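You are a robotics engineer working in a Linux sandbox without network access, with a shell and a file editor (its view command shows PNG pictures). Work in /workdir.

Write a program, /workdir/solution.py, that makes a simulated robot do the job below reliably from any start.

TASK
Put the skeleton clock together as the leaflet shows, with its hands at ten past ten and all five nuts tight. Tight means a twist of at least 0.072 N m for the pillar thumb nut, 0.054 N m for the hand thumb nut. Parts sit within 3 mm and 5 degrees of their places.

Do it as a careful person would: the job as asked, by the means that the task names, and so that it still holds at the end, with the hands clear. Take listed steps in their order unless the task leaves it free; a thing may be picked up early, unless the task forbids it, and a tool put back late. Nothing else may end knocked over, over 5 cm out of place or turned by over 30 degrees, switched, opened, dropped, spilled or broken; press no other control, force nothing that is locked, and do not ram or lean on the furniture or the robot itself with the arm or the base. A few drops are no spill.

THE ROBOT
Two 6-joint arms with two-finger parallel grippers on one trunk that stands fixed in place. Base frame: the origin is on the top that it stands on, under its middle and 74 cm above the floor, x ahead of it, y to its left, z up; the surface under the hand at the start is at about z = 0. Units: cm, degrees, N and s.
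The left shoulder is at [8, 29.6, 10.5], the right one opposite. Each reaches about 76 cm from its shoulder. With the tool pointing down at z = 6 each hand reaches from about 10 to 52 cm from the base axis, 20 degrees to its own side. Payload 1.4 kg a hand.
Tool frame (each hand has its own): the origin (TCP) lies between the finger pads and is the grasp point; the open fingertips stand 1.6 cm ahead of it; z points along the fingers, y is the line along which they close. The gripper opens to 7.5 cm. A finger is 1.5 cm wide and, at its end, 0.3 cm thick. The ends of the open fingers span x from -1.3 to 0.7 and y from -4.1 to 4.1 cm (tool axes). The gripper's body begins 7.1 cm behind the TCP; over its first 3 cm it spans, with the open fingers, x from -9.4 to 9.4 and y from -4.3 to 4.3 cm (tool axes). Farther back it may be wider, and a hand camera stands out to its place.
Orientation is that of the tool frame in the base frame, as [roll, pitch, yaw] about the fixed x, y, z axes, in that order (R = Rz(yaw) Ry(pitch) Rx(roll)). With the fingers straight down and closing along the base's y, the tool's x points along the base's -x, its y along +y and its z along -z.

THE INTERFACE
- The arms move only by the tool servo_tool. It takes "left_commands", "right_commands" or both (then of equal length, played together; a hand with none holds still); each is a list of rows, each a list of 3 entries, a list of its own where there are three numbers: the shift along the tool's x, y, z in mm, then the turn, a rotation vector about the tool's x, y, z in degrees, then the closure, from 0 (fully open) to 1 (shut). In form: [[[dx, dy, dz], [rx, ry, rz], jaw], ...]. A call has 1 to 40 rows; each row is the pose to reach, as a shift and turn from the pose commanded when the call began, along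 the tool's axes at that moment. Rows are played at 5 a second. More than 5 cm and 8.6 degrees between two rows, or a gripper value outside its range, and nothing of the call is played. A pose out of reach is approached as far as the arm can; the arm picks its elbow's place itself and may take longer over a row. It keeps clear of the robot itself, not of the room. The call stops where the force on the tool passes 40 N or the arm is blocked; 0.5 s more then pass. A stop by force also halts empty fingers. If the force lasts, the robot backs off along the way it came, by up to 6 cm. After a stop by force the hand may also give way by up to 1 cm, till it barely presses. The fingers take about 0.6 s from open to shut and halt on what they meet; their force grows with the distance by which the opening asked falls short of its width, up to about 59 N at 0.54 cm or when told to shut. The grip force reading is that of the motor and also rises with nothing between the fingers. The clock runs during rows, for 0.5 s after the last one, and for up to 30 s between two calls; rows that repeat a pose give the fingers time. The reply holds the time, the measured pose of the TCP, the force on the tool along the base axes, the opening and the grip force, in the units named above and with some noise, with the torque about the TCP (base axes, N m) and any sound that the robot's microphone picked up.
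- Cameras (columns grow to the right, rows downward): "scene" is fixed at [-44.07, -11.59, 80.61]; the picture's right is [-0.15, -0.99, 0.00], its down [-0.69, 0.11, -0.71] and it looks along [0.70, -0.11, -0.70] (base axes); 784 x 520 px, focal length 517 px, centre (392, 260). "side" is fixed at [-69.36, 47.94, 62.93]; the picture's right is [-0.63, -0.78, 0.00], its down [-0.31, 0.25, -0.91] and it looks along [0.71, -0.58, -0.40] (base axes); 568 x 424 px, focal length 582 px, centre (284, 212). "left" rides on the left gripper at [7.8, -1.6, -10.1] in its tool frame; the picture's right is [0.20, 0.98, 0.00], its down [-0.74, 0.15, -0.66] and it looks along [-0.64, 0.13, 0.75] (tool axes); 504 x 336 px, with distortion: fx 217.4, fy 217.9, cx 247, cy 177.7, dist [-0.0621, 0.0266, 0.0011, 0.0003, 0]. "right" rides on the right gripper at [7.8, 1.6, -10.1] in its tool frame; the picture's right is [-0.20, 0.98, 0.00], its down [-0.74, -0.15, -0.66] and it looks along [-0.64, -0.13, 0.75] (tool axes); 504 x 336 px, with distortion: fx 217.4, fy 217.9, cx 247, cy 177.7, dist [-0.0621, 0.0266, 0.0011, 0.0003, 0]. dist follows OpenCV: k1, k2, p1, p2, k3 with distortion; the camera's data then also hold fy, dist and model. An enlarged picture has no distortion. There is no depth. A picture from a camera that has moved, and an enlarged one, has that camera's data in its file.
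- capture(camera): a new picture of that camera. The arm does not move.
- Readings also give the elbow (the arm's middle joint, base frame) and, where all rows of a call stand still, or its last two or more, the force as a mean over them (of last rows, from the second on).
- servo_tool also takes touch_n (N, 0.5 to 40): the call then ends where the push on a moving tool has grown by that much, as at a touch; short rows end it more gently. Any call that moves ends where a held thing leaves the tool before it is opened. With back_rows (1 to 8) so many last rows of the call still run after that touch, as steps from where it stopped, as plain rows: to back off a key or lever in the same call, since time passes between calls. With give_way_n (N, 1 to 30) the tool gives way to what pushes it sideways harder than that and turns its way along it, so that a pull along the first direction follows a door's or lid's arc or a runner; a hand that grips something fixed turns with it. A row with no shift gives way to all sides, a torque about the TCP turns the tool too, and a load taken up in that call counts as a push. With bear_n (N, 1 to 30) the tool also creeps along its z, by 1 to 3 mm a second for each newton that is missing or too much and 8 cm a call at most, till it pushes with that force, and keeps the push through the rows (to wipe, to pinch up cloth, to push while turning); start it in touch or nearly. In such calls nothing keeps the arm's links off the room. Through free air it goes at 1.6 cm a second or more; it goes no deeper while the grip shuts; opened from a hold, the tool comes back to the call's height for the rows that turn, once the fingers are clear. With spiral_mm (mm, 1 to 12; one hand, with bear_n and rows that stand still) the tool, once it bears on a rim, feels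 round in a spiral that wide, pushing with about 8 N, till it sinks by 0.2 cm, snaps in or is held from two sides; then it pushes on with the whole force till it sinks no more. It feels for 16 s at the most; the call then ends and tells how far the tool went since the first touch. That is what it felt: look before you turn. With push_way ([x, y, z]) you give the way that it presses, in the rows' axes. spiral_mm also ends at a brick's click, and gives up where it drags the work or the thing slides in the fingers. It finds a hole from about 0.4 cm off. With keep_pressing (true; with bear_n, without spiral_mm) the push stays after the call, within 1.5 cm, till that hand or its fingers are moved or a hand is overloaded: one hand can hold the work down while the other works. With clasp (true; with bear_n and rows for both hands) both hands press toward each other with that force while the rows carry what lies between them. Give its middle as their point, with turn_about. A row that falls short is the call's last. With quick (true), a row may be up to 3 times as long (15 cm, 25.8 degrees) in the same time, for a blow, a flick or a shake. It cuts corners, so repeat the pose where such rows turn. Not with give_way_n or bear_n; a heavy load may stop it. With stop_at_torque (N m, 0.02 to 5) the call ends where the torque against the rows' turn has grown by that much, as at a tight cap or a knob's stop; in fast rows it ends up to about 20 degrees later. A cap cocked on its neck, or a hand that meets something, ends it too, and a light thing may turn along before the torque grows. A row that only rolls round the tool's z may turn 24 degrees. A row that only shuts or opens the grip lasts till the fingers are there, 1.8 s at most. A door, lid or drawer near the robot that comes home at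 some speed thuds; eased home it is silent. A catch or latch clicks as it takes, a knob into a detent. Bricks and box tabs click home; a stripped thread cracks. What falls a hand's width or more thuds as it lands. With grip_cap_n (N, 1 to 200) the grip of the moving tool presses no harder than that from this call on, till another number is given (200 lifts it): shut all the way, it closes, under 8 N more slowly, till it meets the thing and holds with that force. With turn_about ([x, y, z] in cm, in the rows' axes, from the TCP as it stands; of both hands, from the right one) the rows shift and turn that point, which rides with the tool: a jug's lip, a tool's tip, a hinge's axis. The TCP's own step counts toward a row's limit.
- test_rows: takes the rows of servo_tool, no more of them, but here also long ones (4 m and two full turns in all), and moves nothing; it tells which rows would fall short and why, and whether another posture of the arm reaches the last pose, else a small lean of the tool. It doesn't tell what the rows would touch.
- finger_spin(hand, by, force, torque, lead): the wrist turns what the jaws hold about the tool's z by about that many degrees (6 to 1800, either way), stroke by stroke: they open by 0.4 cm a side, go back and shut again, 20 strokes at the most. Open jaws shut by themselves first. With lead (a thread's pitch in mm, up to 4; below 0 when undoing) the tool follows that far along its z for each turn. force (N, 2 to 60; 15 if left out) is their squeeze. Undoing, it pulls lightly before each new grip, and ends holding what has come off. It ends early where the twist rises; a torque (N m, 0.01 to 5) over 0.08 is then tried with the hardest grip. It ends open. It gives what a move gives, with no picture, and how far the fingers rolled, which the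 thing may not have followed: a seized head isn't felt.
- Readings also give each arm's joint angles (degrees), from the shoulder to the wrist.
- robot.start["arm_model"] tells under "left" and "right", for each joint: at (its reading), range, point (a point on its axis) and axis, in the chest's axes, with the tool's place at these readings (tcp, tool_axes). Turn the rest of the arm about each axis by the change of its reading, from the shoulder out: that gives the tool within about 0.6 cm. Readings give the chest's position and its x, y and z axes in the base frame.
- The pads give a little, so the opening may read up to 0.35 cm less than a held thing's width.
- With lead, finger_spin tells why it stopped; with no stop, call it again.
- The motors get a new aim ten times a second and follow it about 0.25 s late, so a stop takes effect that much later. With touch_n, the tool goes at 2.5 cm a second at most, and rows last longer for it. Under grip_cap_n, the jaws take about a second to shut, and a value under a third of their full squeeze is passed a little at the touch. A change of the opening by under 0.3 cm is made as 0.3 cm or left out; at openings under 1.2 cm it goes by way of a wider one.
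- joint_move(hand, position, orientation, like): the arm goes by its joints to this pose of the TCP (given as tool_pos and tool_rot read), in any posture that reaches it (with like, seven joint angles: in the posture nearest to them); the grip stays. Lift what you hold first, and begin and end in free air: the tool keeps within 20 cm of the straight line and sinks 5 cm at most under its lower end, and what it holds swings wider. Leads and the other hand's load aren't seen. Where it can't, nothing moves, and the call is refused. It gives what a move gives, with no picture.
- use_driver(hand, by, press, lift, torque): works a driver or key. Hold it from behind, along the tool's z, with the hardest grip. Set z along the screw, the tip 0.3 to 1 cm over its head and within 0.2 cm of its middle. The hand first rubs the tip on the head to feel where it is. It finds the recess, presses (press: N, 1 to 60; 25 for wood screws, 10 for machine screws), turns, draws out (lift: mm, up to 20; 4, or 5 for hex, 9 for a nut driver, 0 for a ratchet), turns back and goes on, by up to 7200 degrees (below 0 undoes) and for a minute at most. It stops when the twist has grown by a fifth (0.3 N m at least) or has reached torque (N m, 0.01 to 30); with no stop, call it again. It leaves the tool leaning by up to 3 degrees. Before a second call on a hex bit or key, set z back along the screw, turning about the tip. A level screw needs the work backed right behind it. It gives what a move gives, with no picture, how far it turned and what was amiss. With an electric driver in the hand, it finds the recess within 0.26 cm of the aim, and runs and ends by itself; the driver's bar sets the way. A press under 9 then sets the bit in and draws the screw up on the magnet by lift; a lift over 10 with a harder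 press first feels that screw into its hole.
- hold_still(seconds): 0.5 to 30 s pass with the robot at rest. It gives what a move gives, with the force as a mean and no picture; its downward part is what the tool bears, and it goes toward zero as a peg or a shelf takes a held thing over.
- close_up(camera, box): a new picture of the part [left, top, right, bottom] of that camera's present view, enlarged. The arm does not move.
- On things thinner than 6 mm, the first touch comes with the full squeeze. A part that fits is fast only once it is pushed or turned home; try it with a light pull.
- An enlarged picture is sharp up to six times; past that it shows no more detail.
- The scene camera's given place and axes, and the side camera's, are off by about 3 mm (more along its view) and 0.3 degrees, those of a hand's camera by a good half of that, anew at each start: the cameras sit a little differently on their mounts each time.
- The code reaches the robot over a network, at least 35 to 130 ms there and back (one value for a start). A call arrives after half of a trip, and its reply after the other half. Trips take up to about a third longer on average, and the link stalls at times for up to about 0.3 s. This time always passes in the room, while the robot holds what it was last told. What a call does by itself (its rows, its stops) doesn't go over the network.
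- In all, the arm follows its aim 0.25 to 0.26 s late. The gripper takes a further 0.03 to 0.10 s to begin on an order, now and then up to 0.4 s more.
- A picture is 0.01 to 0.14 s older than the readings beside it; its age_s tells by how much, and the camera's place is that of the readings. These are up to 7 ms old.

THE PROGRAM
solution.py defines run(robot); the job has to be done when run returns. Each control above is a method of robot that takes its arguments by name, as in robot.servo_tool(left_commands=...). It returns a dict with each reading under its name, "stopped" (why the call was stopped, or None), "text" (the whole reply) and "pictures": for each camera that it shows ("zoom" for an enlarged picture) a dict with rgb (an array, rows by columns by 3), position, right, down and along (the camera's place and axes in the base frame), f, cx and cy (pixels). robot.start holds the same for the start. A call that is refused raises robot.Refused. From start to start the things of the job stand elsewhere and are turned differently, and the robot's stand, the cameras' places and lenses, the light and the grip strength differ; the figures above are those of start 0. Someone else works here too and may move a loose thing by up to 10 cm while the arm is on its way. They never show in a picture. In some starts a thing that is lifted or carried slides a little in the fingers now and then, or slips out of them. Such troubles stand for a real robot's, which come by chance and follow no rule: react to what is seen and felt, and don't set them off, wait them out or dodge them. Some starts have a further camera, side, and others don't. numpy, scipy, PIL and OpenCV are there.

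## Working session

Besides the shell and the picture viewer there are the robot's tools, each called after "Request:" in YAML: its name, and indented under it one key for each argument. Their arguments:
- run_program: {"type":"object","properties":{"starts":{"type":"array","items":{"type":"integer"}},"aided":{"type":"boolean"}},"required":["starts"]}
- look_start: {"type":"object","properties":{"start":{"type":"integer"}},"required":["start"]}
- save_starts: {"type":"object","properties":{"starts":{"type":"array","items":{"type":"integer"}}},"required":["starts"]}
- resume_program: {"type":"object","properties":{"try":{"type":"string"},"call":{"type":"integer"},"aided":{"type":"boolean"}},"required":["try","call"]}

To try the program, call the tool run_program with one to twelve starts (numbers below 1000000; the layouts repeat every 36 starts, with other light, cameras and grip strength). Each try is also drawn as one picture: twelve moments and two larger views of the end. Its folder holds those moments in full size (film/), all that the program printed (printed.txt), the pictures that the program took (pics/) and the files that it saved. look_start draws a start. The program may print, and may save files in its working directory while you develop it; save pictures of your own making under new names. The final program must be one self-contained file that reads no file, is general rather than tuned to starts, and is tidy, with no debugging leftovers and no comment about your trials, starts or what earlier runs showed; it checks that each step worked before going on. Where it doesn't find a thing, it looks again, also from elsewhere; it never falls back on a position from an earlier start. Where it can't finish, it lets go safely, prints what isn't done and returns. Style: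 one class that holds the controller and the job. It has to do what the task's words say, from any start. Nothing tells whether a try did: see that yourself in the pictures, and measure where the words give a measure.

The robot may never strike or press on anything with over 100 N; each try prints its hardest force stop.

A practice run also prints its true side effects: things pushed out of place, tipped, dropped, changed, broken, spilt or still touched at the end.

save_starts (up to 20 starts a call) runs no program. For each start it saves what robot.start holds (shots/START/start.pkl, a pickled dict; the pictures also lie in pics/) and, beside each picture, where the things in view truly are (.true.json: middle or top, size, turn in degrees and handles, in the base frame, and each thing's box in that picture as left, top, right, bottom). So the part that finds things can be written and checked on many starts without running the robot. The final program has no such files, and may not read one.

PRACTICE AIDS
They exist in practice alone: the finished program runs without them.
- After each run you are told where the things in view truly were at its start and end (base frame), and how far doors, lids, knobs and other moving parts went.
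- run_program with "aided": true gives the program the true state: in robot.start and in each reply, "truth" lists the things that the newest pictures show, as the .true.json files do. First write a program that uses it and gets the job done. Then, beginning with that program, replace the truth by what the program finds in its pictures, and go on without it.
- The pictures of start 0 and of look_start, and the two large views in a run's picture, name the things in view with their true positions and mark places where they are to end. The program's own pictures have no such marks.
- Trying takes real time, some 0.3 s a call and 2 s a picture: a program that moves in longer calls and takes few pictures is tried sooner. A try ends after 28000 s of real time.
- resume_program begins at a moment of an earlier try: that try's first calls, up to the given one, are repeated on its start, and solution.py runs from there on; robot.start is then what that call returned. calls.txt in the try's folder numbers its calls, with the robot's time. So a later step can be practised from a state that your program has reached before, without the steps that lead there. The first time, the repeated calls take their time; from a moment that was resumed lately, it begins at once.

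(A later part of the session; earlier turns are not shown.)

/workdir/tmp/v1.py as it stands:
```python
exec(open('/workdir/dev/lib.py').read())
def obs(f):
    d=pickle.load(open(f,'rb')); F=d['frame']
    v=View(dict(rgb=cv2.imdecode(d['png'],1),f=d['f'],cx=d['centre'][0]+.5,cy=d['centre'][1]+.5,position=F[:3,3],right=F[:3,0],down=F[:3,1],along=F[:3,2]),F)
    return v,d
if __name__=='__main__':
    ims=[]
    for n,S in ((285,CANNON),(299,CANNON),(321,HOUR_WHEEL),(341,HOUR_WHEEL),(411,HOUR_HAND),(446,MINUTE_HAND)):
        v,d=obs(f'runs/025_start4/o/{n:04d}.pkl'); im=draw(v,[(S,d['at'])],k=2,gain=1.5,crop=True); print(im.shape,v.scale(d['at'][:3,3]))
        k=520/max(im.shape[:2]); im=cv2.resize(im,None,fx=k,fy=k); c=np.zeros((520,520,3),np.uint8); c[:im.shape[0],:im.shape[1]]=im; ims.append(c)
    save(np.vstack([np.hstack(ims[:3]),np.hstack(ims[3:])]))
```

Request:
run_program:
  starts: [0,6,16,24,35,1,12,13,14,15,21,32]

```text
start 0: the program ran to its end; ended at 1994 s after 1053 calls; force stops 0; side effects: none; picture: runs/040_start0/film.png
truly, at the start (base frame, cm): clock backboard middle [35.7, -25.7, 6.3], turned -41.0 degrees; mainspring barrel middle [25.8, -7.1, 2.4], turned -145.0 degrees; large clock wheel middle [-0.1, -15.2, 1.8], turned 16.0 degrees; copper clock wheel middle [-7.3, -8.5, 1.9], turned -47.0 degrees; escape wheel middle [24.2, -40.3, 2.2], turned -174.0 degrees; clock anchor middle [40.8, -12.2, 2.2], turned -20.0 degrees; clock front plate middle [46.1, -41.5, 1.2], turned -49.0 degrees; cannon pinion middle [18.2, 0.6, 2.4], turned -7.0 degrees; minute wheel middle [22.4, 8.0, 0.7], turned 151.0 degrees; hour wheel middle [36.6, -3.7, 1.1], turned 110.0 degrees; clock dial middle [38.2, -58.6, 1.3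], turned -166.0 degrees; hour hand middle [68.3, -47.9, 0.4], turned -175.0 degrees; minute hand middle [74.3, -27.3, 0.4], turned -1.0 degrees; pillar thumb nut middle [53.7, -35.0, 0.5], turned 143.0 degrees; pillar thumb nut middle [53.5, -27.2, 0.5], turned 26.0 degrees; pillar thumb nut middle [61.0, -41.2, 0.5], turned 29.0 degrees
truly, at the end (base frame, cm): clock backboard middle [35.9, -25.6, 6.3], turned -40.0 degrees; mainspring barrel middle [32.9, -24.1, 4.0], turned 145.0 degrees; large clock wheel middle [35.9, -25.6, 4.4], turned -59.0 degrees; copper clock wheel middle [38.8, -26.3, 4.5], turned 60.0 degrees; escape wheel middle [38.7, -23.6, 4.8], turned -94.0 degrees; clock anchor middle [37.1, -22.3, 4.8], turned -40.0 degrees; clock front plate middle [35.9, -25.5, 8.3], turned -41.0 degrees; cannon pinion middle [35.9, -25.6, 9.7], turned -78.0 degrees; minute wheel middle [36.4, -27.9, 9.0], turned 71.0 degrees; hour wheel middle [35.8, -25.5, 9.8], turned 129.0 degrees; clock dial middle [35.9, -25.5, 8.7], turned -40.0 degrees; hour hand middle [68.3, -47.9, 0.4], turned -175.0 degrees; minute hand middle [74.3, -27.3, 0.4], turned -1.0 degrees; pillar thumb nut middle [34.8, -19.1, 7.8], turned 29.0 degrees; hand thumb nut middle [53.1, -50.7, 0.5], turned -15.0 degrees; terminal thumb nut middle [-7.6, 26.4, 0.6], turned -45.0 degrees
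missing []
FAILED ValueError('cannot convert float NaN to integer') ['see_part:1229', 'find:1140', 'slide:469']

start 6: the program ran to its end; ended at 2966 s after 1692 calls; force stops 0; side effects: none; picture: runs/040_start6/film.png
truly, at the start (base frame, cm): clock backboard middle [22.5, -16.7, 6.3], turned -160.0 degrees; mainspring barrel middle [14.4, 16.5, 1.4], turned -107.0 degrees; large clock wheel middle [35.2, 0.6, 2.8], turned -91.0 degrees; copper clock wheel middle [21.6, -1.6, 1.9], turned 118.0 degrees; escape wheel middle [36.4, 20.6, 3.2], turned -172.0 degrees; clock anchor middle [44.4, -10.4, 2.2], turned 154.0 degrees; clock front plate middle [28.6, -35.0, 1.2], turned 8.0 degrees; cannon pinion middle [50.4, 8.4, 0.5], turned 103.0 degrees; minute wheel middle [32.6, 6.5, 1.7], turned 79.0 degrees; hour wheel middle [45.6, 19.7, 2.1], turned -64.0 degrees; clock dial middle [13.2, -52.5, 1.3], turned -54.0 degrees; hour hand middle [43.8, -56.4, 0.4], turned 44.0 degrees; minute hand middle [34.9, -62.4, 0.4], turned -111.0 degrees; pillar thumb nut middle [38.4, -19.9, 0.5], turned -171.0 degrees; pillar thumb nut middle [50.9, -41.4, 0.5], turned -28.0 degrees; pillar thumb nut middle [18.0, -30.0, 0.5], turned -56.0 degrees
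truly, at the end (base frame, cm): clock backboard middle [22.5, -16.7, 6.3], turned -160.0 degrees; mainspring barrel middle [25.2, -14.8, 4.0], turned -102.0 degrees; large clock wheel middle [22.4, -16.7, 4.4], turned -116.0 degrees; copper clock wheel middle [20.3, -18.8, 4.5], turned 121.0 degrees; escape wheel middle [22.8, -20.2, 4.8], turned 60.0 degrees; clock anchor middle [24.7, -19.4, 4.8], turned -160.0 degrees; clock front plate middle [22.5, -16.6, 8.3], turned -160.0 degrees; cannon pinion middle [22.4, -16.7, 9.7], turned -40.0 degrees; minute wheel middle [20.1, -16.0, 9.0], turned 20.0 degrees; hour wheel middle [22.4, -16.6, 9.8], turned -134.0 degrees; clock dial middle [22.4, -16.7, 8.7], turned -159.0 degrees; hour hand middle [23.8, -17.0, 10.5], turned -104.0 degrees; minute hand middle [20.9, -18.5, 11.3], turned 140.0 degrees; pillar thumb nut middle [26.8, -10.6, 7.8], turned 179.0 degrees; pillar thumb nut middle [15.2, -14.9, 7.8], turned -20.0 degrees; pillar thumb nut middle [19.2, -22.4, 7.8], turned -35.0 degrees
missing []
The clock is put together, with its nuts tight.
done

start 16: the program ran to its end; ended at 1072 s after 701 calls; force stops 0; side effects: none; picture: runs/040_start16/film.png
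truly, at the start (base frame, cm): clock backboard middle [39.0, 2.5, 6.3], turned -86.0 degrees; mainspring barrel middle [21.3, 26.4, 2.1], turned -119.0 degrees; large clock wheel middle [28.2, 48.4, 1.8], turned 0.0 degrees; copper clock wheel middle [22.3, 1.6, 1.9], turned -17.0 degrees; escape wheel middle [43.1, 28.9, 3.2], turned 107.0 degrees; clock anchor middle [12.2, 0.0, 2.2], turned -93.0 degrees; clock front plate middle [31.1, -17.8, 1.2], turned -82.0 degrees; cannon pinion middle [56.8, 25.0, 1.4], turned 19.0 degrees; minute wheel middle [32.2, 16.1, 1.7], turned -91.0 degrees; hour wheel middle [47.8, 16.6, 1.1], turned -109.0 degrees; clock dial middle [29.3, -34.0, 1.3], turned -105.0 degrees; hour hand middle [54.8, -41.8, 0.4], turned 116.0 degrees; minute hand middle [31.9, -45.6, 0.4], turned 83.0 degrees; pillar thumb nut middle [42.7, -17.8, 0.5], turned -130.0 degrees; pillar thumb nut middle [43.5, -13.3, 0.5], turned 32.0 degrees; pillar thumb nut middle [39.5, -27.6, 0.5], turned 161.0 degrees
truly, at the end (base frame, cm): clock backboard middle [39.1, 2.7, 6.3], turned -87.0 degrees; mainspring barrel middle [38.1, 5.8, 4.0], turned -87.0 degrees; large clock wheel middle [39.1, 2.6, 4.4], turned -86.0 degrees; copper clock wheel middle [40.5, 0.0, 4.5], turned 154.0 degrees; escape wheel middle [42.4, 2.0, 4.8], turned 97.0 degrees; clock anchor middle [42.3, 4.0, 4.8], turned -86.0 degrees; clock front plate middle [39.1, 2.7, 8.3], turned -87.0 degrees; cannon pinion middle [56.8, 25.0, 1.4], turned 19.0 degrees; minute wheel middle [32.2, 16.1, 1.7], turned -91.0 degrees; hour wheel middle [47.8, 16.6, 1.1], turned -109.0 degrees; clock dial middle [29.3, -34.0, 1.3], turned -105.0 degrees; minute hand middle [31.9, -45.6, 0.4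], turned 83.0 degrees; pillar thumb nut middle [34.6, 8.6, 7.8], turned -117.0 degrees; tuning dial middle [28.8, 69.5, 1.3], turned -90.0 degrees; wheel peg board middle [33.3, 27.0, 1.0], turned -90.0 degrees; terminal thumb nut middle [38.3, 69.0, 0.6], turned -90.0 degrees
missing []
Stopped: the pillar nut 1 does not get tight.
Not done: pillar nut 1, pillar nut 2, pillar nut 3, pillar nut 4, minute wheel, cannon pinion, hour wheel, dial, hour hand, minute hand, hand nut.
done

start 24: the program ran to its end; ended at 2151 s after 1187 calls; force stops 0; side effects: none; picture: runs/040_start24/film.png
truly, at the start (base frame, cm): clock backboard middle [29.8, 18.2, 6.3], turned 102.0 degrees; mainspring barrel middle [15.3, 30.4, 1.9], turned -155.0 degrees; large clock wheel middle [33.4, 59.6, 1.8], turned -80.0 degrees; copper clock wheel middle [11.1, 53.4, 1.9], turned 174.0 degrees; escape wheel middle [43.3, 38.1, 2.2], turned -87.0 degrees; clock anchor middle [46.6, 45.9, 2.2], turned 29.0 degrees; clock front plate middle [12.0, -1.3, 1.2], turned 90.0 degrees; cannon pinion middle [3.5, 43.1, 1.4], turned 157.0 degrees; minute wheel middle [32.2, 33.3, 1.7], turned 82.0 degrees; hour wheel middle [38.9, 51.7, 2.1], turned 162.0 degrees; clock dial middle [21.8, -33.4, 1.3], turned -147.0 degrees; hour hand middle [23.1, -13.4, 0.4], turned -52.0 degrees; minute hand middle [52.1, -28.1, 0.4], turned -136.0 degrees; pillar thumb nut middle [37.9, 5.1, 0.5], turned -65.0 degrees; hand thumb nut middle [48.6, -18.3, 0.5], turned -38.0 degrees; leaflet middle [57.3, 20.4, 13.3], turned -91.0 degrees
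truly, at the end (base frame, cm): clock backboard middle [30.2, 18.3, 6.3], turned 102.0 degrees; mainspring barrel middle [31.6, 15.3, 4.0], turned -70.0 degrees; large clock wheel middle [30.2, 18.2, 4.4], turned -133.0 degrees; copper clock wheel middle [28.3, 20.7, 4.5], turned 37.0 degrees; escape wheel middle [26.7, 18.5, 4.8], turned -116.0 degrees; clock anchor middle [27.2, 16.4, 4.8], turned 102.0 degrees; clock front plate middle [30.2, 18.3, 8.3], turned 102.0 degrees; cannon pinion middle [3.5, 43.1, 1.4], turned 157.0 degrees; minute wheel middle [31.1, 20.5, 9.0], turned 109.0 degrees; hour wheel middle [38.9, 51.7, 2.1], turned 162.0 degrees; clock dial middle [21.8, -33.4, 1.3], turned -147.0 degrees; hour hand middle [23.1, -13.4, 0.4], turned -52.0 degrees; minute hand middle [52.1, -28.1, 0.4], turned -136.0 degrees; pillar thumb nut middle [27.1, 12.5, 7.8], turned -124.0 degrees; hand thumb nut middle [48.6, -18.3, 0.5], turned -38.0 degrees; wheel peg board middle [28.3, 42.0, 1.0], turned -90.0 degrees
missing []
Stopped: the arm was stopped on its way down.
Not done: cannon pinion, hour wheel, dial, hour hand, minute hand, hand nut.
done

start 35: the program ran to its end; ended at 3091 s after 3072 calls; force stops 0; side effects: none; picture: runs/040_start35/film.png
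truly, at the start (base frame, cm): clock backboard middle [33.6, 12.2, 6.3], turned -99.0 degrees; mainspring barrel middle [23.1, 43.2, 2.4], turned -29.0 degrees; large clock wheel middle [49.4, 35.3, 1.8], turned -43.0 degrees; copper clock wheel middle [29.1, 57.6, 1.9], turned -63.0 degrees; escape wheel middle [20.3, 19.8, 2.2], turned -62.0 degrees; clock anchor middle [34.9, 31.7, 3.2], turned -123.0 degrees; clock front plate middle [21.5, -9.5, 1.2], turned -61.0 degrees; cannon pinion middle [20.4, 36.4, 0.5], turned 91.0 degrees; minute wheel middle [54.4, 43.2, 0.7], turned -37.0 degrees; hour wheel middle [22.9, 30.5, 2.1], turned 157.0 degrees; clock dial middle [26.2, -27.9, 1.3], turned 5.0 degrees; hour hand middle [49.4, -25.1, 0.4], turned -95.0 degrees; minute hand middle [38.2, -39.5, 0.4], turned 77.0 degrees; pillar thumb nut middle [42.4, -0.6, 0.5], turned -50.0 degrees; pillar thumb nut middle [41.4, -7.8, 0.5], turned -83.0 degrees; pillar thumb nut middle [42.5, -12.6, 0.5], turned 24.0 degrees
truly, at the end (base frame, cm): clock backboard middle [33.6, 12.2, 6.3], turned -99.0 degrees; mainspring barrel middle [33.3, 15.5, 4.0], turned -173.0 degrees; large clock wheel middle [33.7, 12.2, 4.4], turned -101.0 degrees; copper clock wheel middle [34.5, 9.3, 4.5], turned -149.0 degrees; escape wheel middle [20.3, 19.8, 2.2], turned -62.0 degrees; clock anchor middle [44.0, 33.9, 1.6], turned -45.0 degrees; clock front plate middle [21.5, -9.5, 1.2], turned -61.0 degrees; cannon pinion middle [20.4, 36.4, 0.5], turned 91.0 degrees; minute wheel middle [54.4, 43.2, 0.7], turned -37.0 degrees; hour wheel middle [22.9, 30.5, 2.1], turned 157.0 degrees; clock dial middle [26.2, -27.9, 1.3], turned 5.0 degrees; hour hand middle [49.4, -25.1,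 0.4], turned -95.0 degrees; minute hand middle [38.2, -39.5, 0.4], turned 77.0 degrees; pillar thumb nut middle [42.4, -0.6, 0.5], turned -50.0 degrees; pillar thumb nut middle [41.4, -7.8, 0.5], turned -83.0 degrees; pillar thumb nut middle [42.5, -12.6, 0.5], turned 24.0 degrees
missing []
Stopped: the anchor is not where it was.
Not done: anchor, escape wheel, front plate, pillar nut 1, pillar nut 2, pillar nut 3, pillar nut 4, minute wheel, cannon pinion, hour wheel, dial, hour hand, minute hand, hand nut.
done

start 1: the program ran to its end; ended at 2484 s after 1360 calls; force stops 0; side effects: none; picture: runs/040_start1/film.png
truly, at the start (base frame, cm): clock backboard middle [30.6, 20.7, 6.3], turned -88.0 degrees; mainspring barrel middle [12.5, 55.7, 1.4], turned 75.0 degrees; large clock wheel middle [39.0, 43.6, 2.8], turned -12.0 degrees; copper clock wheel middle [16.2, 28.7, 1.9], turned 94.0 degrees; escape wheel middle [41.9, 10.3, 2.2], turned -70.0 degrees; clock anchor middle [45.8, 59.9, 2.2], turned -48.0 degrees; clock front plate middle [15.6, 11.8, 1.2], turned -86.0 degrees; cannon pinion middle [46.4, 41.8, 1.4], turned 91.0 degrees; minute wheel middle [17.4, 22.9, 0.7], turned 72.0 degrees; hour wheel middle [50.9, 51.8, 1.1], turned 140.0 degrees; clock dial middle [13.2, -4.7, 1.3], turned 179.0 degrees; hour hand middle [50.8, -15.7, 0.4], turned -7.0 degrees; minute hand middle [23.2, -16.0, 0.4], turned -10.0 degrees; pillar thumb nut middle [44.9, 15.7, 0.5], turned 151.0 degrees; pillar thumb nut middle [26.7, -3.7, 0.5], turned 135.0 degrees; pillar thumb nut middle [44.4, 3.4, 0.5], turned 75.0 degrees
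truly, at the end (base frame, cm): clock backboard middle [30.7, 20.7, 6.3], turned -87.0 degrees; mainspring barrel middle [29.8, 23.9, 4.0], turned -71.0 degrees; large clock wheel middle [30.7, 20.7, 4.4], turned -53.0 degrees; copper clock wheel middle [32.1, 18.1, 4.5], turned -37.0 degrees; escape wheel middle [34.0, 20.0, 4.8], turned -52.0 degrees; clock anchor middle [34.0, 22.1, 4.8], turned -87.0 degrees; clock front plate middle [30.7, 20.8, 8.3], turned -87.0 degrees; cannon pinion middle [30.7, 20.8, 9.7], turned 45.0 degrees; minute wheel middle [29.5, 18.7, 9.0], turned 60.0 degrees; hour wheel middle [30.7, 20.8, 9.8], turned 127.0 degrees; clock dial middle [30.8, 20.8, 8.7], turned 129.0 degrees; hour hand middle [31.6, 22.0, 10.5], turned -34.0 degrees; minute hand middle [32.0, 18.8, 11.2], turned -147.0 degrees; pillar thumb nut middle [26.8, 14.3, 7.8], turned 95.0 degrees; pillar thumb nut middle [26.2, 26.7, 7.8], turned -167.0 degrees; pillar thumb nut middle [34.7, 25.9, 7.8], turned 65.0 degrees
missing []
The clock is put together, with its nuts tight.
done

start 12: the program ran to its end; ended at 2538 s after 1331 calls; force stops 0; side effects: none; picture: runs/040_start12/film.png
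truly, at the start (base frame, cm): clock backboard middle [34.1, -1.1, 6.3], turned 3.0 degrees; mainspring barrel middle [50.9, 32.5, 1.4], turned 136.0 degrees; large clock wheel middle [37.1, 32.1, 2.8], turned -163.0 degrees; copper clock wheel middle [48.3, -5.2, 1.9], turned -39.0 degrees; escape wheel middle [12.9, 18.9, 2.2], turned -5.0 degrees; clock anchor middle [19.9, 4.0, 2.2], turned 107.0 degrees; clock front plate middle [12.3, -13.9, 1.2], turned -39.0 degrees; cannon pinion middle [31.0, 25.9, 2.4], turned -69.0 degrees; minute wheel middle [39.6, 25.3, 1.7], turned 74.0 degrees; hour wheel middle [44.2, 14.7, 2.1], turned -176.0 degrees; clock dial middle [27.9, -46.4, 1.3], turned -38.0 degrees; hour hand middle [52.2, -23.4, 0.4], turned -80.0 degrees; minute hand middle [55.5, -34.6, 0.4], turned 45.0 degrees; pillar thumb nut middle [49.0, -12.0, 0.5], turned -173.0 degrees; pillar thumb nut middle [39.3, -14.7, 0.5], turned -55.0 degrees; pillar thumb nut middle [43.1, -15.6, 0.5], turned 12.0 degrees
truly, at the end (base frame, cm): clock backboard middle [33.9, -1.0, 6.3], turned 3.0 degrees; mainspring barrel middle [30.7, -2.0, 4.0], turned -11.0 degrees; large clock wheel middle [33.9, -1.0, 4.4], turned 159.0 degrees; copper clock wheel middle [36.5, 0.5, 4.5], turned -21.0 degrees; escape wheel middle [34.6, 2.4, 4.8], turned -92.0 degrees; clock anchor middle [32.5, 2.3, 4.8], turned 3.0 degrees; clock front plate middle [33.8, -0.9, 8.3], turned 4.0 degrees; cannon pinion middle [33.9, -1.0, 9.7], turned -108.0 degrees; minute wheel middle [35.8, -2.2, 9.0], turned 33.0 degrees; hour wheel middle [33.9, -0.9, 9.8], turned 155.0 degrees; clock dial middle [33.8, -0.9, 8.7], turned 3.0 degrees; hour hand middle [32.6, -0.1, 10.5], turned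 58.0 degrees; minute hand middle [35.8, 0.3, 11.3], turned -57.0 degrees; pillar thumb nut middle [28.6, 2.9, 7.8], turned -177.0 degrees; pillar thumb nut middle [38.6, 3.5, 7.8], turned -47.0 degrees; pillar thumb nut middle [40.3, -4.8, 7.8], turned 11.0 degrees
missing []
The clock is put together, with its nuts tight.
done

start 13: the program ran to its end; ended at 601 s after 365 calls; force stops 0; side effects: none; picture: runs/040_start13/film.png
truly, at the start (base frame, cm): clock backboard middle [34.6, -7.3, 6.3], turned -141.0 degrees; mainspring barrel middle [13.8, -11.5, 1.4], turned -109.0 degrees; large clock wheel middle [13.6, 16.9, 1.8], turned 147.0 degrees; copper clock wheel middle [55.0, 20.2, 1.9], turned -46.0 degrees; escape wheel middle [49.6, -9.2, 2.2], turned 85.0 degrees; clock anchor middle [47.1, 10.9, 2.2], turned 154.0 degrees; clock front plate middle [25.7, -31.1, 1.2], turned 94.0 degrees; cannon pinion middle [48.7, -2.5, 1.4], turned -110.0 degrees; minute wheel middle [37.2, 32.9, 0.7], turned -5.0 degrees; hour wheel middle [35.6, 19.1, 2.1], turned 21.0 degrees; clock dial middle [19.5, -48.4, 1.3], turned -88.0 degrees; hour hand middle [35.8, -48.5, 0.4], turned 4.0 degrees; pillar thumb nut middle [43.3, -26.7, 0.5], turned 169.0 degrees; pillar thumb nut middle [40.8, -21.4, 0.5], turned -29.0 degrees; pillar thumb nut middle [40.0, -30.9, 0.5], turned 6.0 degrees; pillar thumb nut middle [38.2, -26.5, 0.5], turned 112.0 degrees
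truly, at the end (base frame, cm): clock backboard middle [34.6, -7.3, 6.3], turned -141.0 degrees; mainspring barrel middle [36.6, -4.7, 4.0], turned -115.0 degrees; large clock wheel middle [12.2, 23.6, 1.5], turned -172.0 degrees; copper clock wheel middle [55.0, 20.2, 1.9], turned -46.0 degrees; escape wheel middle [49.6, -9.2, 2.2], turned 85.0 degrees; clock anchor middle [47.1, 10.9, 2.2], turned 154.0 degrees; clock front plate middle [25.7, -31.1, 1.2], turned 94.0 degrees; cannon pinion middle [48.7, -2.5, 1.4], turned -110.0 degrees; minute wheel middle [37.2, 32.9, 0.7], turned -5.0 degrees; hour wheel middle [35.6, 19.1, 2.1], turned 21.0 degrees; clock dial middle [19.5, -48.4, 1.3], turned -88.0 degrees; hour hand middle [35.8, -48.5, 0.4], turned 4.0 degrees; minute hand middle [56.5, -45.6, 0.4], turned 49.0 degrees; pillar thumb nut middle [40.0, -30.9, 0.5], turned 6.0 degrees; hand thumb nut middle [44.2, -35.9, 0.5], turned 39.0 degrees; wheel peg board middle [33.3, 17.0, 1.0], turned -90.0 degrees
missing []
Stopped: no free way for the arm.
Not done: large wheel, copper wheel, anchor, escape wheel, front plate, pillar nut 1, pillar nut 2, pillar nut 3, pillar nut 4, minute wheel, cannon pinion, hour wheel, dial, hour hand, minute hand, hand nut.
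done

start 14: the program ran to its end; ended at 1510 s after 1289 calls; force stops 0; side effects: none; picture: runs/040_start14/film.png
truly, at the start (base frame, cm): clock backboard middle [36.3, -6.7, 6.3], turned -83.0 degrees; mainspring barrel middle [7.3, 13.0, 1.4], turned -120.0 degrees; large clock wheel middle [40.0, 21.8, 2.8], turned -107.0 degrees; copper clock wheel middle [15.9, -0.2, 1.9], turned -94.0 degrees; escape wheel middle [35.1, 34.8, 2.2], turned 95.0 degrees; clock anchor middle [17.6, 8.8, 2.2], turned 49.0 degrees; clock front plate middle [27.0, -28.7, 1.2], turned 92.0 degrees; cannon pinion middle [47.9, 0.3, 1.4], turned -91.0 degrees; minute wheel middle [24.2, 10.9, 1.7], turned 18.0 degrees; hour wheel middle [43.2, 29.3, 1.8], turned 15.0 degrees; clock dial middle [23.9, -51.2, 1.3], turned -155.0 degrees; hour hand middle [53.5, -37.2, 0.4], turned -8.0 degrees; minute hand middle [39.2, -61.7, 0.4], turned -20.0 degrees; pillar thumb nut middle [48.7, -17.1, 0.5], turned 15.0 degrees; pillar thumb nut middle [35.1, -20.4, 0.5], turned -135.0 degrees; pillar thumb nut middle [47.0, -26.3, 0.5], turned 179.0 degrees
truly, at the end (base frame, cm): clock backboard middle [36.3, -6.7, 6.3], turned -83.0 degrees; mainspring barrel middle [35.1, -3.6, 4.0], turned -143.0 degrees; large clock wheel middle [36.3, -6.7, 4.4], turned -144.0 degrees; copper clock wheel middle [37.9, -9.2, 4.5], turned -130.0 degrees; escape wheel middle [35.1, 34.8, 2.2], turned 95.0 degrees; clock anchor middle [38.8, -27.9, 1.0], turned -138.0 degrees; clock front plate middle [27.0, -28.7, 1.2], turned 92.0 degrees; cannon pinion middle [47.9, 0.3, 1.4], turned -91.0 degrees; minute wheel middle [24.2, 10.9, 1.7], turned 18.0 degrees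; hour wheel middle [43.2, 29.3, 1.8], turned 15.0 degrees; clock dial middle [23.9, -51.2, 1.3], turned -155.0 degrees; hour hand middle [53.5, -37.2, 0.4], turned -8.0 degrees; minute hand middle [39.2, -61.7, 0.4], turned -20.0 degrees; pillar thumb nut middle [48.7, -17.1, 0.5], turned 15.0 degrees; pillar thumb nut middle [35.1, -20.4, 0.5], turned -135.0 degrees; pillar thumb nut middle [47.0, -26.3, 0.5], turned 179.0 degrees
missing []
Stopped: the anchor is not where it was.
Not done: anchor, escape wheel, front plate, pillar nut 1, pillar nut 2, pillar nut 3, pillar nut 4, minute wheel, cannon pinion, hour wheel, dial, hour hand, minute hand, hand nut.
done

start 15: the program ran to its end; ended at 2580 s after 1362 calls; force stops 0; side effects: none; picture: runs/040_start15/film.png
truly, at the start (base frame, cm): clock backboard middle [23.5, -15.9, 6.3], turned 14.0 degrees; mainspring barrel middle [21.4, 4.7, 2.1], turned -83.0 degrees; large clock wheel middle [41.9, -15.7, 1.8], turned -103.0 degrees; copper clock wheel middle [9.3, 13.4, 1.9], turned 106.0 degrees; escape wheel middle [50.2, 10.8, 2.2], turned 11.0 degrees; clock anchor middle [43.4, 8.9, 3.2], turned 22.0 degrees; clock front plate middle [20.5, -38.1, 1.2], turned 104.0 degrees; cannon pinion middle [48.8, 17.7, 1.4], turned -78.0 degrees; minute wheel middle [39.8, -2.3, 1.7], turned -117.0 degrees; hour wheel middle [48.0, -12.3, 1.1], turned -94.0 degrees; clock dial middle [19.6, -57.9, 1.3], turned 43.0 degrees; hour hand middle [36.6, -45.7, 0.4], turned -172.0 degrees; minute hand middle [51.5, -61.7, 0.4], turned -74.0 degrees; pillar thumb nut middle [36.9, -21.8, 0.5], turned 17.0 degrees; pillar thumb nut middle [38.7, -36.4, 0.5], turned -157.0 degrees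; pillar thumb nut middle [42.8, -33.5, 0.5], turned -167.0 degrees
truly, at the end (base frame, cm): clock backboard middle [23.4, -15.9, 6.3], turned 14.0 degrees; mainspring barrel middle [20.5, -17.4, 4.0], turned 51.0 degrees; large clock wheel middle [23.5, -15.9, 4.4], turned -126.0 degrees; copper clock wheel middle [25.7, -14.0, 4.5], turned 127.0 degrees; escape wheel middle [23.5, -12.4, 4.8], turned -54.0 degrees; clock anchor middle [21.5, -13.0, 4.8], turned 14.0 degrees; clock front plate middle [23.5, -15.9, 8.3], turned 14.0 degrees; cannon pinion middle [23.4, -15.9, 9.7], turned -125.0 degrees; minute wheel middle [25.7, -16.8, 9.0], turned -156.0 degrees; hour wheel middle [23.4, -16.0, 9.8], turned -111.0 degrees; clock dial middle [23.4, -15.9, 8.7], turned 14.0 degrees; hour hand middle [22.0, -15.4, 10.5], turned 69.0 degrees; minute hand middle [25.2, -14.3, 11.4], turned -47.0 degrees; pillar thumb nut middle [17.6, -13.0, 7.8], turned 36.0 degrees; pillar thumb nut middle [27.3, -10.6, 7.8], turned -172.0 degrees; pillar thumb nut middle [18.4, -21.4, 7.8], turned 178.0 degrees
missing []
The clock is put together, with its nuts tight.
done

start 21: the program ran to its end; ended at 2974 s after 3031 calls; force stops 0; side effects: none; picture: runs/040_start21/film.png
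truly, at the start (base frame, cm): clock backboard middle [33.5, 14.7, 6.3], turned -92.0 degrees; mainspring barrel middle [13.2, 17.4, 1.4], turned -176.0 degrees; large clock wheel middle [21.3, 41.4, 1.8], turned -119.0 degrees; copper clock wheel middle [51.2, 35.6, 1.9], turned -136.0 degrees; escape wheel middle [20.4, 12.8, 2.2], turned -70.0 degrees; clock anchor middle [52.4, 42.8, 2.2], turned 164.0 degrees; clock front plate middle [15.3, -3.1, 1.2], turned -60.0 degrees; cannon pinion middle [46.8, 48.8, 1.4], turned 32.0 degrees; minute wheel middle [37.4, 35.5, 1.7], turned -2.0 degrees; hour wheel middle [16.5, 25.1, 1.1], turned 174.0 degrees; clock dial middle [20.2, -27.4, 1.3], turned 67.0 degrees; hour hand middle [46.6, -18.3, 0.4], turned 50.0 degrees; minute hand middle [29.2, -38.5, 0.4], turned 110.0 degrees; pillar thumb nut middle [26.4, -1.3, 0.5], turned -124.0 degrees; pillar thumb nut middle [36.5, -5.5, 0.5], turned -84.0 degrees; pillar thumb nut middle [35.9, -10.0, 0.5], turned -5.0 degrees
truly, at the end (base frame, cm): clock backboard middle [33.5, 14.7, 6.3], turned -92.0 degrees; mainspring barrel middle [32.8, 18.0, 4.0], turned -102.0 degrees; large clock wheel middle [33.5, 14.7, 4.4], turned -142.0 degrees; copper clock wheel middle [34.7, 12.0, 4.5], turned 154.0 degrees; escape wheel middle [20.4, 12.8, 2.2], turned -70.0 degrees; clock anchor middle [51.1, 41.2, 1.0], turned -65.0 degrees; clock front plate middle [15.3, -3.1, 1.2], turned -60.0 degrees; cannon pinion middle [46.8, 48.8, 1.4], turned 32.0 degrees; minute wheel middle [37.4, 35.5, 1.7], turned -2.0 degrees; hour wheel middle [16.5, 25.1, 1.1], turned 174.0 degrees; clock dial middle [20.2, -27.4, 1.3], turned 67.0 degrees; hour hand middle [46.6, -18.3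, 0.4], turned 50.0 degrees; minute hand middle [29.2, -38.5, 0.4], turned 110.0 degrees; pillar thumb nut middle [26.4, -1.3, 0.5], turned -124.0 degrees; pillar thumb nut middle [36.5, -5.5, 0.5], turned -84.0 degrees; pillar thumb nut middle [35.9, -10.0, 0.5], turned -5.0 degrees
missing []
Stopped: the anchor is not where it was.
Not done: anchor, escape wheel, front plate, pillar nut 1, pillar nut 2, pillar nut 3, pillar nut 4, minute wheel, cannon pinion, hour wheel, dial, hour hand, minute hand, hand nut.
done

start 32: the program ran to its end; ended at 561 s after 362 calls; force stops 0; side effects: none; picture: runs/040_start32/film.png
truly, at the start (base frame, cm): clock backboard middle [37.6, -26.2, 6.3], turned 11.0 degrees; mainspring barrel middle [37.6, 3.5, 2.4], turned 104.0 degrees; large clock wheel middle [14.2, -24.3, 1.8], turned -5.0 degrees; copper clock wheel middle [29.8, -5.6, 2.9], turned -93.0 degrees; escape wheel middle [37.6, -4.5, 3.2], turned -63.0 degrees; clock anchor middle [12.2, -8.6, 2.2], turned -8.0 degrees; clock front plate middle [25.4, -44.6, 1.2], turned -99.0 degrees; cannon pinion middle [51.5, -12.2, 1.4], turned 52.0 degrees; minute wheel middle [12.1, 9.3, 0.7], turned 5.0 degrees; hour wheel middle [33.2, 14.2, 1.1], turned 63.0 degrees; clock dial middle [10.2, -61.4, 1.3], turned -75.0 degrees; hour hand middle [35.4, -66.8, 0.4], turned 144.0 degrees; minute hand middle [44.2, -78.7, 0.4], turned -104.0 degrees; pillar thumb nut middle [48.3, -37.9, 0.5], turned -33.0 degrees; pillar thumb nut middle [43.4, -51.9, 0.5], turned -82.0 degrees; pillar thumb nut middle [47.5, -41.9, 0.5], turned -59.0 degrees
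truly, at the end (base frame, cm): clock backboard middle [37.6, -26.2, 6.3], turned 11.0 degrees; mainspring barrel middle [34.6, -27.6, 4.0], turned 86.0 degrees; large clock wheel middle [13.1, -25.0, 1.5], turned -90.0 degrees; copper clock wheel middle [29.8, -5.6, 2.9], turned -93.0 degrees; escape wheel middle [37.6, -4.5, 3.2], turned -63.0 degrees; clock anchor middle [12.2, -8.6, 2.2], turned -8.0 degrees; clock front plate middle [25.4, -44.6, 1.2], turned -99.0 degrees; cannon pinion middle [51.5, -12.2, 1.4], turned 52.0 degrees; minute wheel middle [12.1, 9.3, 0.7], turned 5.0 degrees; clock dial middle [10.2, -61.4, 1.3], turned -75.0 degrees; hour hand middle [35.4, -66.8, 0.4], turned 144.0 degrees; minute hand middle [44.2, -78.7, 0.4], turned -104.0 degrees; pillar thumb nut middle [48.3, -37.9, 0.5], turned -33.0 degrees; pillar thumb nut middle [43.4, -51.9, 0.5], turned -82.0 degrees; pillar thumb nut middle [47.5, -41.9, 0.5], turned -59.0 degrees; pillar thumb nut middle [44.0, -45.6, 0.5], turned -85.0 degrees
missing []
Stopped: the large wheel cannot be reached.
Not done: large wheel, copper wheel, anchor, escape wheel, front plate, pillar nut 1, pillar nut 2, pillar nut 3, pillar nut 4, minute wheel, cannon pinion, hour wheel, dial, hour hand, minute hand, hand nut.
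done
```

```bash
cd /workdir; for s in 0 6 16 24 35 1 12 13 14 15 21 32; do echo "== $s"; grep -a "TROUBLE" runs/040_start$s/log.txt | cut -c1-110 | head -9; done
```

```text
== 0
[730 t1423 c87] TROUBLE the pillar nut 3 does not get tight
== 6
[387 t516 c72] TROUBLE the backboard is not where it was
[996 t1832 c116] TROUBLE the minute wheel is not where it was
[1362 t2357 c155] TROUBLE the dial does not go onto its pin
[1643 t2893 c177] TROUBLE the hand nut does not get tight
== 16
[300 t380 c88] TROUBLE the copper wheel slipped out of the fingers
[602 t910 c114] TROUBLE the pillar nut 1 does not get tight
[627 t950 c115] TROUBLE the pillar nut 1 does not get tight
[647 t984 c116] TROUBLE the pillar nut 1 does not get tight
[659 t1005 c117] TROUBLE the pillar nut 1 does not get tight
[679 t1034 c118] TROUBLE the pillar nut 1 does not get tight
[692 t1056 c118] TROUBLE the pillar nut 1 does not get tight
== 24
[331 t401 c111] TROUBLE the barrel is not where it was
[1144 t2072 c188] TROUBLE the arm was stopped on its way down
[1151 t2082 c189] TROUBLE the arm was stopped on its way down
[1158 t2097 c191] TROUBLE the arm was stopped on its way down
[1165 t2109 c194] TROUBLE the arm was stopped on its way down
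[1172 t2122 c197] TROUBLE the arm was stopped on its way down
[1180 t2140 c200] TROUBLE the arm was stopped on its way down
== 35
[273 t358 c67] TROUBLE the anchor slipped out of the fingers
[675 t758 c134] TROUBLE the anchor was not found
[1071 t1159 c205] TROUBLE the anchor was not found
[1353 t1420 c259] TROUBLE the anchor is not where it was
[1766 t1815 c332] TROUBLE the anchor is not where it was
[1840 t1880 c349] TROUBLE the anchor is not where it was
[2111 t2151 c400] TROUBLE the anchor is not where it was
[2517 t2531 c472] TROUBLE the anchor was not found
[2784 t2810 c527] TROUBLE the anchor is not where it was
== 1
[1045 t1903 c121] TROUBLE the dial does not go down to its seat
== 12
[612 t1128 c79] TROUBLE the backboard is not where it was
[884 t1786 c99] TROUBLE the minute wheel is not where it was
== 13
[259 t335 c82] TROUBLE the large wheel is not where it was
[294 t395 c93] TROUBLE the arm was stopped on its way down
[301 t415 c98] TROUBLE the arm was stopped on its way down
[308 t429 c103] TROUBLE the arm was stopped on its way down
[321 t453 c108] TROUBLE the arm was stopped on its way down
[333 t480 c118] TROUBLE the arm was stopped on its way down
[336 t485 c129] TROUBLE no free way for the arm
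[340 t500 c141] TROUBLE no free way for the arm
[344 t516 c153] TROUBLE no free way for the arm
== 14
[237 t343 c55] TROUBLE the anchor is not where it was
[296 t392 c66] TROUBLE the anchor is not where it was
[566 t721 c121] TROUBLE the anchor is not where it was
[714 t890 c154] TROUBLE the anchor is not where it was
[1001 t1190 c215] TROUBLE the anchor is not where it was
[1284 t1496 c276] TROUBLE the anchor is not where it was
== 15
[661 t1198 c74] TROUBLE the pillar nut 3 slipped out of the fingers
[1125 t2095 c109] TROUBLE the dial does not go onto its pin
== 21
[222 t294 c44] TROUBLE the anchor was not caught by the fingers
[227 t301 c45] TROUBLE the anchor is not where it was
[612 t694 c110] TROUBLE the anchor is not where it was
[1044 t1092 c194] TROUBLE the anchor was not found
[1451 t1484 c263] TROUBLE the anchor was not found
[1867 t1875 c338] TROUBLE the anchor is not where it was
[2264 t2249 c412] TROUBLE the anchor is not where it was
[2646 t2600 c473] TROUBLE the anchor is not where it was
[3026 t2962 c546] TROUBLE the anchor is not where it was
== 32
[165 t233 c36] TROUBLE the arm was stopped on its way
[181 t258 c39] TROUBLE the large wheel slipped out of the fingers
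[317 t393 c64] TROUBLE the large wheel cannot be reached
[325 t420 c71] TROUBLE the large wheel cannot be reached
[334 t453 c78] TROUBLE the large wheel cannot be reached
[343 t488 c85] TROUBLE the large wheel cannot be reached
[350 t516 c92] TROUBLE the large wheel cannot be reached
[357 t540 c100] TROUBLE the large wheel cannot be reached
```

```bash
cd /workdir; cat dev/lg.sh; cat dev/off.py; for s in 35 14 21; do echo "== $s"; grep -a -n "plan anchor" runs/040_start$s/log.txt | head -3 | cut -c1-220; done; ls runs/040_start35 | head -30
```

```text
#!/bin/bash
# lg.sh RUN START FROM TO [pattern]
awk -v a=$3 -v b=$4 '{ if (match($0,/^\[[0-9]+/)) n=substr($0,2,RLENGTH-1)+0; if (n>=a && n<=b) print }' /workdir/runs/$1_start$2/log.txt | grep -v "see board\|blob\|closing" | grep "${5:-.}" | sed 's/ c[0-9]*\]/]/; s/  */ /g' | cut -c1-${W:-125}
exec(open('/workdir/tmp/v1.py').read().split("if __name__")[0])
_h=open('/workdir/dev/harness.py').read().replace("LOG = open('log.txt', 'w') if os.path.basename(os.getcwd()) != 'workdir' else None","LOG=None"); exec(_h)
def state(f):
    d=pickle.load(open(f,'rb')); return Dev.resume(type('R',(),dict(start=d['start'])),f)
allth=pickle.load(open('/workdir/tmp/allth.pkl','rb'))
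SOL={p.name:p.solid for p in kit()}
def blob(f):
    v,d=obs(f); v.hidden=[(Balls(*b) if isinstance(b,tuple) else Solid(*b),at) for b,at in d['hidden']]; return v,d
def blobsheet(fs,cols=5,w=300):
    ims=[];L=[]
    for f in fs:
        v,d=blob(f); im=draw(v,[(SOL[d['name']],d['at'])] if d['name'] else [],k=1)
        ims.append(im); L.append(f"{f[-8:-4]} {d['name']} {d['found']:.2f}")
    sheet(ims,'/workdir/tmp/a.png',cols,w,L)
== 35
256:[260 t338 c66] plan anchor left True [37.21 13.74  2.6 ] 16.0 [  3.53  -0.78  29.03 -42.57  -6.12 -21.67] [-29.95  12.66  10.5  -35.83   8.97  34.99]
== 14
215:[232 t331 c55] plan anchor right True [39.51 -4.37  2.6 ] 8.0 [ 75.82  31.68 -10.32 -26.43   6.84  47.05] [ 35.12  35.33 -21.14 -19.04  -5.08 -43.91]
451:[545 t679 c114] plan anchor left True [39.5  -4.35  2.6 ] 32.0 [-81.25  22.92  28.45 -20.91  22.74 -33.29] [-41.7   32.05 -12.68 -43.74 -21.94 -37.14]
453:[547 t684 c119] plan anchor left False [ 39.   -27.     0.05] 65.0 [-71.75  16.73  29.34 -24.58  10.31 -44.54] [-63.99  52.72 -26.01 -84.6   14.8   10.5 ]
== 21
206:[212 t277 c44] plan anchor left True [36.89 16.15  2.6 ] 16.0 [ 14.25  53.7  -47.32 -17.39 -11.53 -44.49] [-24.57  18.24   3.15 -19.36  15.54  96.83]
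b
calls.txt
film
film.png
log.txt
o
pics
printed.txt
q
solution.py
state_164.pkl
state_194.pkl
state_227.pkl
state_260.pkl
```

```bash
cd /workdir; W=150 dev/lg.sh 040 35 260 275; echo; W=150 dev/lg.sh 040 21 212 228; echo;  W=150 dev/lg.sh 040 14 232 238;  W=150 dev/lg.sh 040 14 280 297; W=150 dev/lg.sh 040 14 540 567
```

```text
[260 t338] see seated [0.66 0.68] [-0.02 0.03 0.03 0.16 -0.1 0. ]
[260 t338] RESULT copper wheel [-0.03 -0.02 0.03 0.07 0.17 -0. ]
[260 t338] KEEP 260
[260 t338] plan anchor left True [37.21 13.74 2.6 ] 16.0 [ 3.53 -0.78 29.03 -42.57 -6.12 -21.67] [-29.95 12.66 10.5 -35.83 8.97 34.99]
[262 t342] see anchor [0.74 0.76] [ 0.01 0.23 0. 0.15 -0.08 0.38]
[264 t346] see anchor [0.72 0.74] [-0.05 0.07 -0.05 0.29 0.04 0.06]
[264 t346] pick miss [-0.12 0.04 0.02]
[266 t349] see anchor [0.7 0.72] [-0.02 0.03 -0.03 0.29 0.05 0.07]
[266 t349] pick miss [0.02 0.06 0. ]
[268 t351] see anchor [0.7 0.72] [-0.01 -0.03 0.02 0.24 0.04 0.01]
[268 t351] down miss [ 0.01 0. -0.02]
[269 t353] width 1.01 28.5
[271 t355] see held [0.66 2. ] [ 0.04 0.01 0.02 0.57 0.71 -9.39]
 !! 272 servo_tool stopped in row 7 (left hand): the held thing left the tool; the commanded pose is now the measured one | time: 357.7 left joints al
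[273 t358] TROUBLE the anchor slipped out of the fingers

[212 t277] see seated [0.64 0.68] [-0.03 0.04 0. 0.02 -0.06 0. ]
[212 t277] RESULT copper wheel [-0.04 -0.03 0. 0.06 0.02 -0. ]
[212 t277] KEEP 212
[212 t277] plan anchor left True [36.89 16.15 2.6 ] 16.0 [ 14.25 53.7 -47.32 -17.39 -11.53 -44.49] [-24.57 18.24 3.15 -19.36 15.54 96.83]
[214 t282] see anchor [0.66 0.66] [-0.11 0.49 0.08 0.54 -0.08 -0.26]
[216 t286] see anchor [0.67 0.7 ] [-0.14 0.08 0.04 0.9 -0.19 0.19]
[216 t286] pick miss [-0.16 0.28 -0.03]
[218 t290] see anchor [0.67 0.7 ] [ 0.01 -0.01 0.02 0.79 -0.26 -0.08]
[218 t290] pick miss [-0.04 0.03 0.2 ]
[220 t292] see anchor [0.65 0.67] [-0. -0. -0.02 0.74 -0.26 -0.13]
[220 t292] down miss [ 0.01 -0.02 0.26]
[221 t293] width 0.0 42.6
[222 t294] TROUBLE the anchor was not caught by the fingers
[227 t301] see anchor [0.02 0.01] [-0.66 0.26 -0.66 -0.16 0.9 0.35]
[227 t301] TROUBLE the anchor is not where it was

[232 t331] see seated [0.67 0.68] [-0.03 0.01 -0.01 -0.27 0.19 -0. ]
[232 t331] RESULT copper wheel [-0.01 -0.03 -0.01 -0.22 -0.25 0. ]
[232 t331] KEEP 232
[232 t331] plan anchor right True [39.51 -4.37 2.6 ] 8.0 [ 75.82 31.68 -10.32 -26.43 6.84 47.05] [ 35.12 35.33 -21.14 -19.04 -5.08 -43.91]
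[235 t339] see anchor [0.75 0.71] [ 0.14 -0.25 -0. -0.17 -0.25 0.45]
[237 t343] see anchor [0. 0.01] [ 0.38 0.23 0.12 0.29 -0.21 -0.29]
[237 t343] TROUBLE the anchor is not where it was
[281 t386] look left 96.92 1014.38 [-18.84 -31.79 31.7 -17.11 -12.98 33.21]
[283 t386] see peg board 0.7637678409060363 [-0.04 -0.05 0.14 0.35 0.43 0.47]
[284 t386] see leaflet 0.5098301698860046 [ 0.07 0.45 -0.11 -0.05 0.11 0.24]
[289 t386] found []
[290 t386] found []
[291 t386] found []
[292 t386] found []
[293 t386] found []
[294 t386] found []
[294 t386] tipped []
[294 t386] tipped []
[294 t386] tipped []
[294 t386] tipped []
[294 t386] tipped []
[294 t386] tipped [('anchor', 0.47, [19.0, 18.0], 90), ('anchor', 0.3, [19.0, 18.0], 89)]
[296 t392] see anchor [0.39 0.31] [-0.26 -0.08 0.11 3.79 -1.07 6.86]
[296 t392] TROUBLE the anchor is not where it was
[540 t669] found []
[541 t669] found []
[541 t669] tipped []
[541 t669] tipped []
[541 t669] tipped []
[543 t675] see anchor [0.75 0.76] [ 0.31 -0.03 0.33 -2.11 0.73 -5.25]
[545 t679] see anchor [0.34 0.33] [ 0.43 -0.26 -0.55 47.43 117.57 -24.66]
[545 t679] plan anchor left True [39.5 -4.35 2.6 ] 32.0 [-81.25 22.92 28.45 -20.91 22.74 -33.29] [-41.7 32.05 -12.68 -43.74 -21.94 -37.14]
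[547 t684] see anchor [0.28 0.44] [ 0.06 0.16 0.29 66.89 106.09 -20.88]
[547 t684] plan anchor left False [ 39. -27. 0.05] 65.0 [-71.75 16.73 29.34 -24.58 10.31 -44.54] [-63.99 52.72 -26.01 -84.6 14.8 10.5 ]
[549 t691] see anchor [0.57 0.59] [-0.05 0.11 0.08 -1.45 0.75 1.19]
[551 t694] see anchor [0.44 0.51] [-0.12 -0.11 -0.11 -1.33 0.27 0.13]
[551 t694] pick miss [-0.24 0.27 0.01]
[553 t698] see anchor [0.37 0.39] [ 0.01 0.01 -0.1 -0.83 0.52 -0.44]
[553 t698] pick miss [-0.07 -0.11 0.13]
[555 t700] see anchor [0.39 0.43] [ 0.01 -0.01 -0.02 -0.21 0.39 0.06]
[555 t700] down miss [ 0.06 -0.06 0.06]
[556 t702] width 1.01 30.1
[558 t704] see held [0.39 3. ] [ 0.28 -0.07 -0.04 -7.62 5.51 -1.2 ]
[560 t711] see held [0.41 1. ] [ 0.15 0.04 0. 1.64 -0.2 -0.14]
[562 t715] see held [0.37 1. ] [ 0.11 0.07 -0.05 0.4 0.11 -0.33]
[563 t717] set down [-0.51 -0.03 0.31]
[566 t721] see anchor [0.16 0.14] [-0.39 0.27 -1.17 -0.21 0.6 0.14]
[566 t721] TROUBLE the anchor is not where it was
```

```bash
cd /workdir; cat dev/view.py; ls runs/040_start14/o | sed -n 1,400p | tr '\n' ' ' | grep -o "02[2-9][0-9].jpg" | tr '\n' ' '; python3 dev/view.py tmp/a.png 4 400 runs/040_start14/o/{0235,0237,0296,0543}.jpg runs/040_start21/o/{0214,0218,0220,0227}.jpg runs/040_start35/o/{0266,0268,0271}.jpg runs/040_start14/o/0545.jpg; grep -a "!!" runs/040_start14/log.txt | head -5 | cut -c1-400; sed -n 232,238p runs/040_start14/calls.txt | cut -c1-200
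```

```text
import pickle,cv2,numpy as np,glob,sys,os
def sheet(ims,out,cols=3,w=504,labels=None):
    T=[]
    for i,im in enumerate(ims):
        h=int(w*2/3); s=min(w/im.shape[1],h/im.shape[0]); t=np.zeros((h,w,3),np.uint8)
        r=cv2.resize(im,None,fx=s,fy=s,interpolation=cv2.INTER_AREA if s<1 else cv2.INTER_CUBIC) if abs(s-1)>.02 else im
        r=r[:h,:w]; t[:r.shape[0],:r.shape[1]]=r
        if labels: cv2.putText(t,labels[i],(3,14),0,.5,(255,0,255),1)
        T.append(t)
    while len(T)%cols: T.append(np.zeros_like(T[0]))
    cv2.imwrite(out,np.vstack([np.hstack(T[i:i+cols]) for i in range(0,len(T),cols)])[:,:,::-1])
if __name__=='__main__':
    out,cols,w=sys.argv[1],int(sys.argv[2]),int(sys.argv[3]); fs=sys.argv[4:]
    sheet([pickle.load(open(f,'rb'))['rgb'] if f.endswith('pkl') else cv2.imread(f)[:,:,::-1] for f in fs],out,cols,w,[os.path.basename(f)[:-4] for f in fs])
0221.jpg 0222.jpg 0224.jpg 0225.jpg 0227.jpg 0228.jpg 0231.jpg 0232.jpg 0235.jpg 0237.jpg 0244.jpg 0245.jpg 0253.jpg 0254.jpg 0255.jpg 0272.jpg 0273.jpg 0282.jpg 0283.jpg 0284.jpg 0296.jpg 232 330.9 s close_up
233 334.0 s servo_tool
234 339.0 s servo_tool
235 339.1 s close_up
236 342.9 s servo_tool
237 343.0 s close_up
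238 344.1 s servo_tool
```

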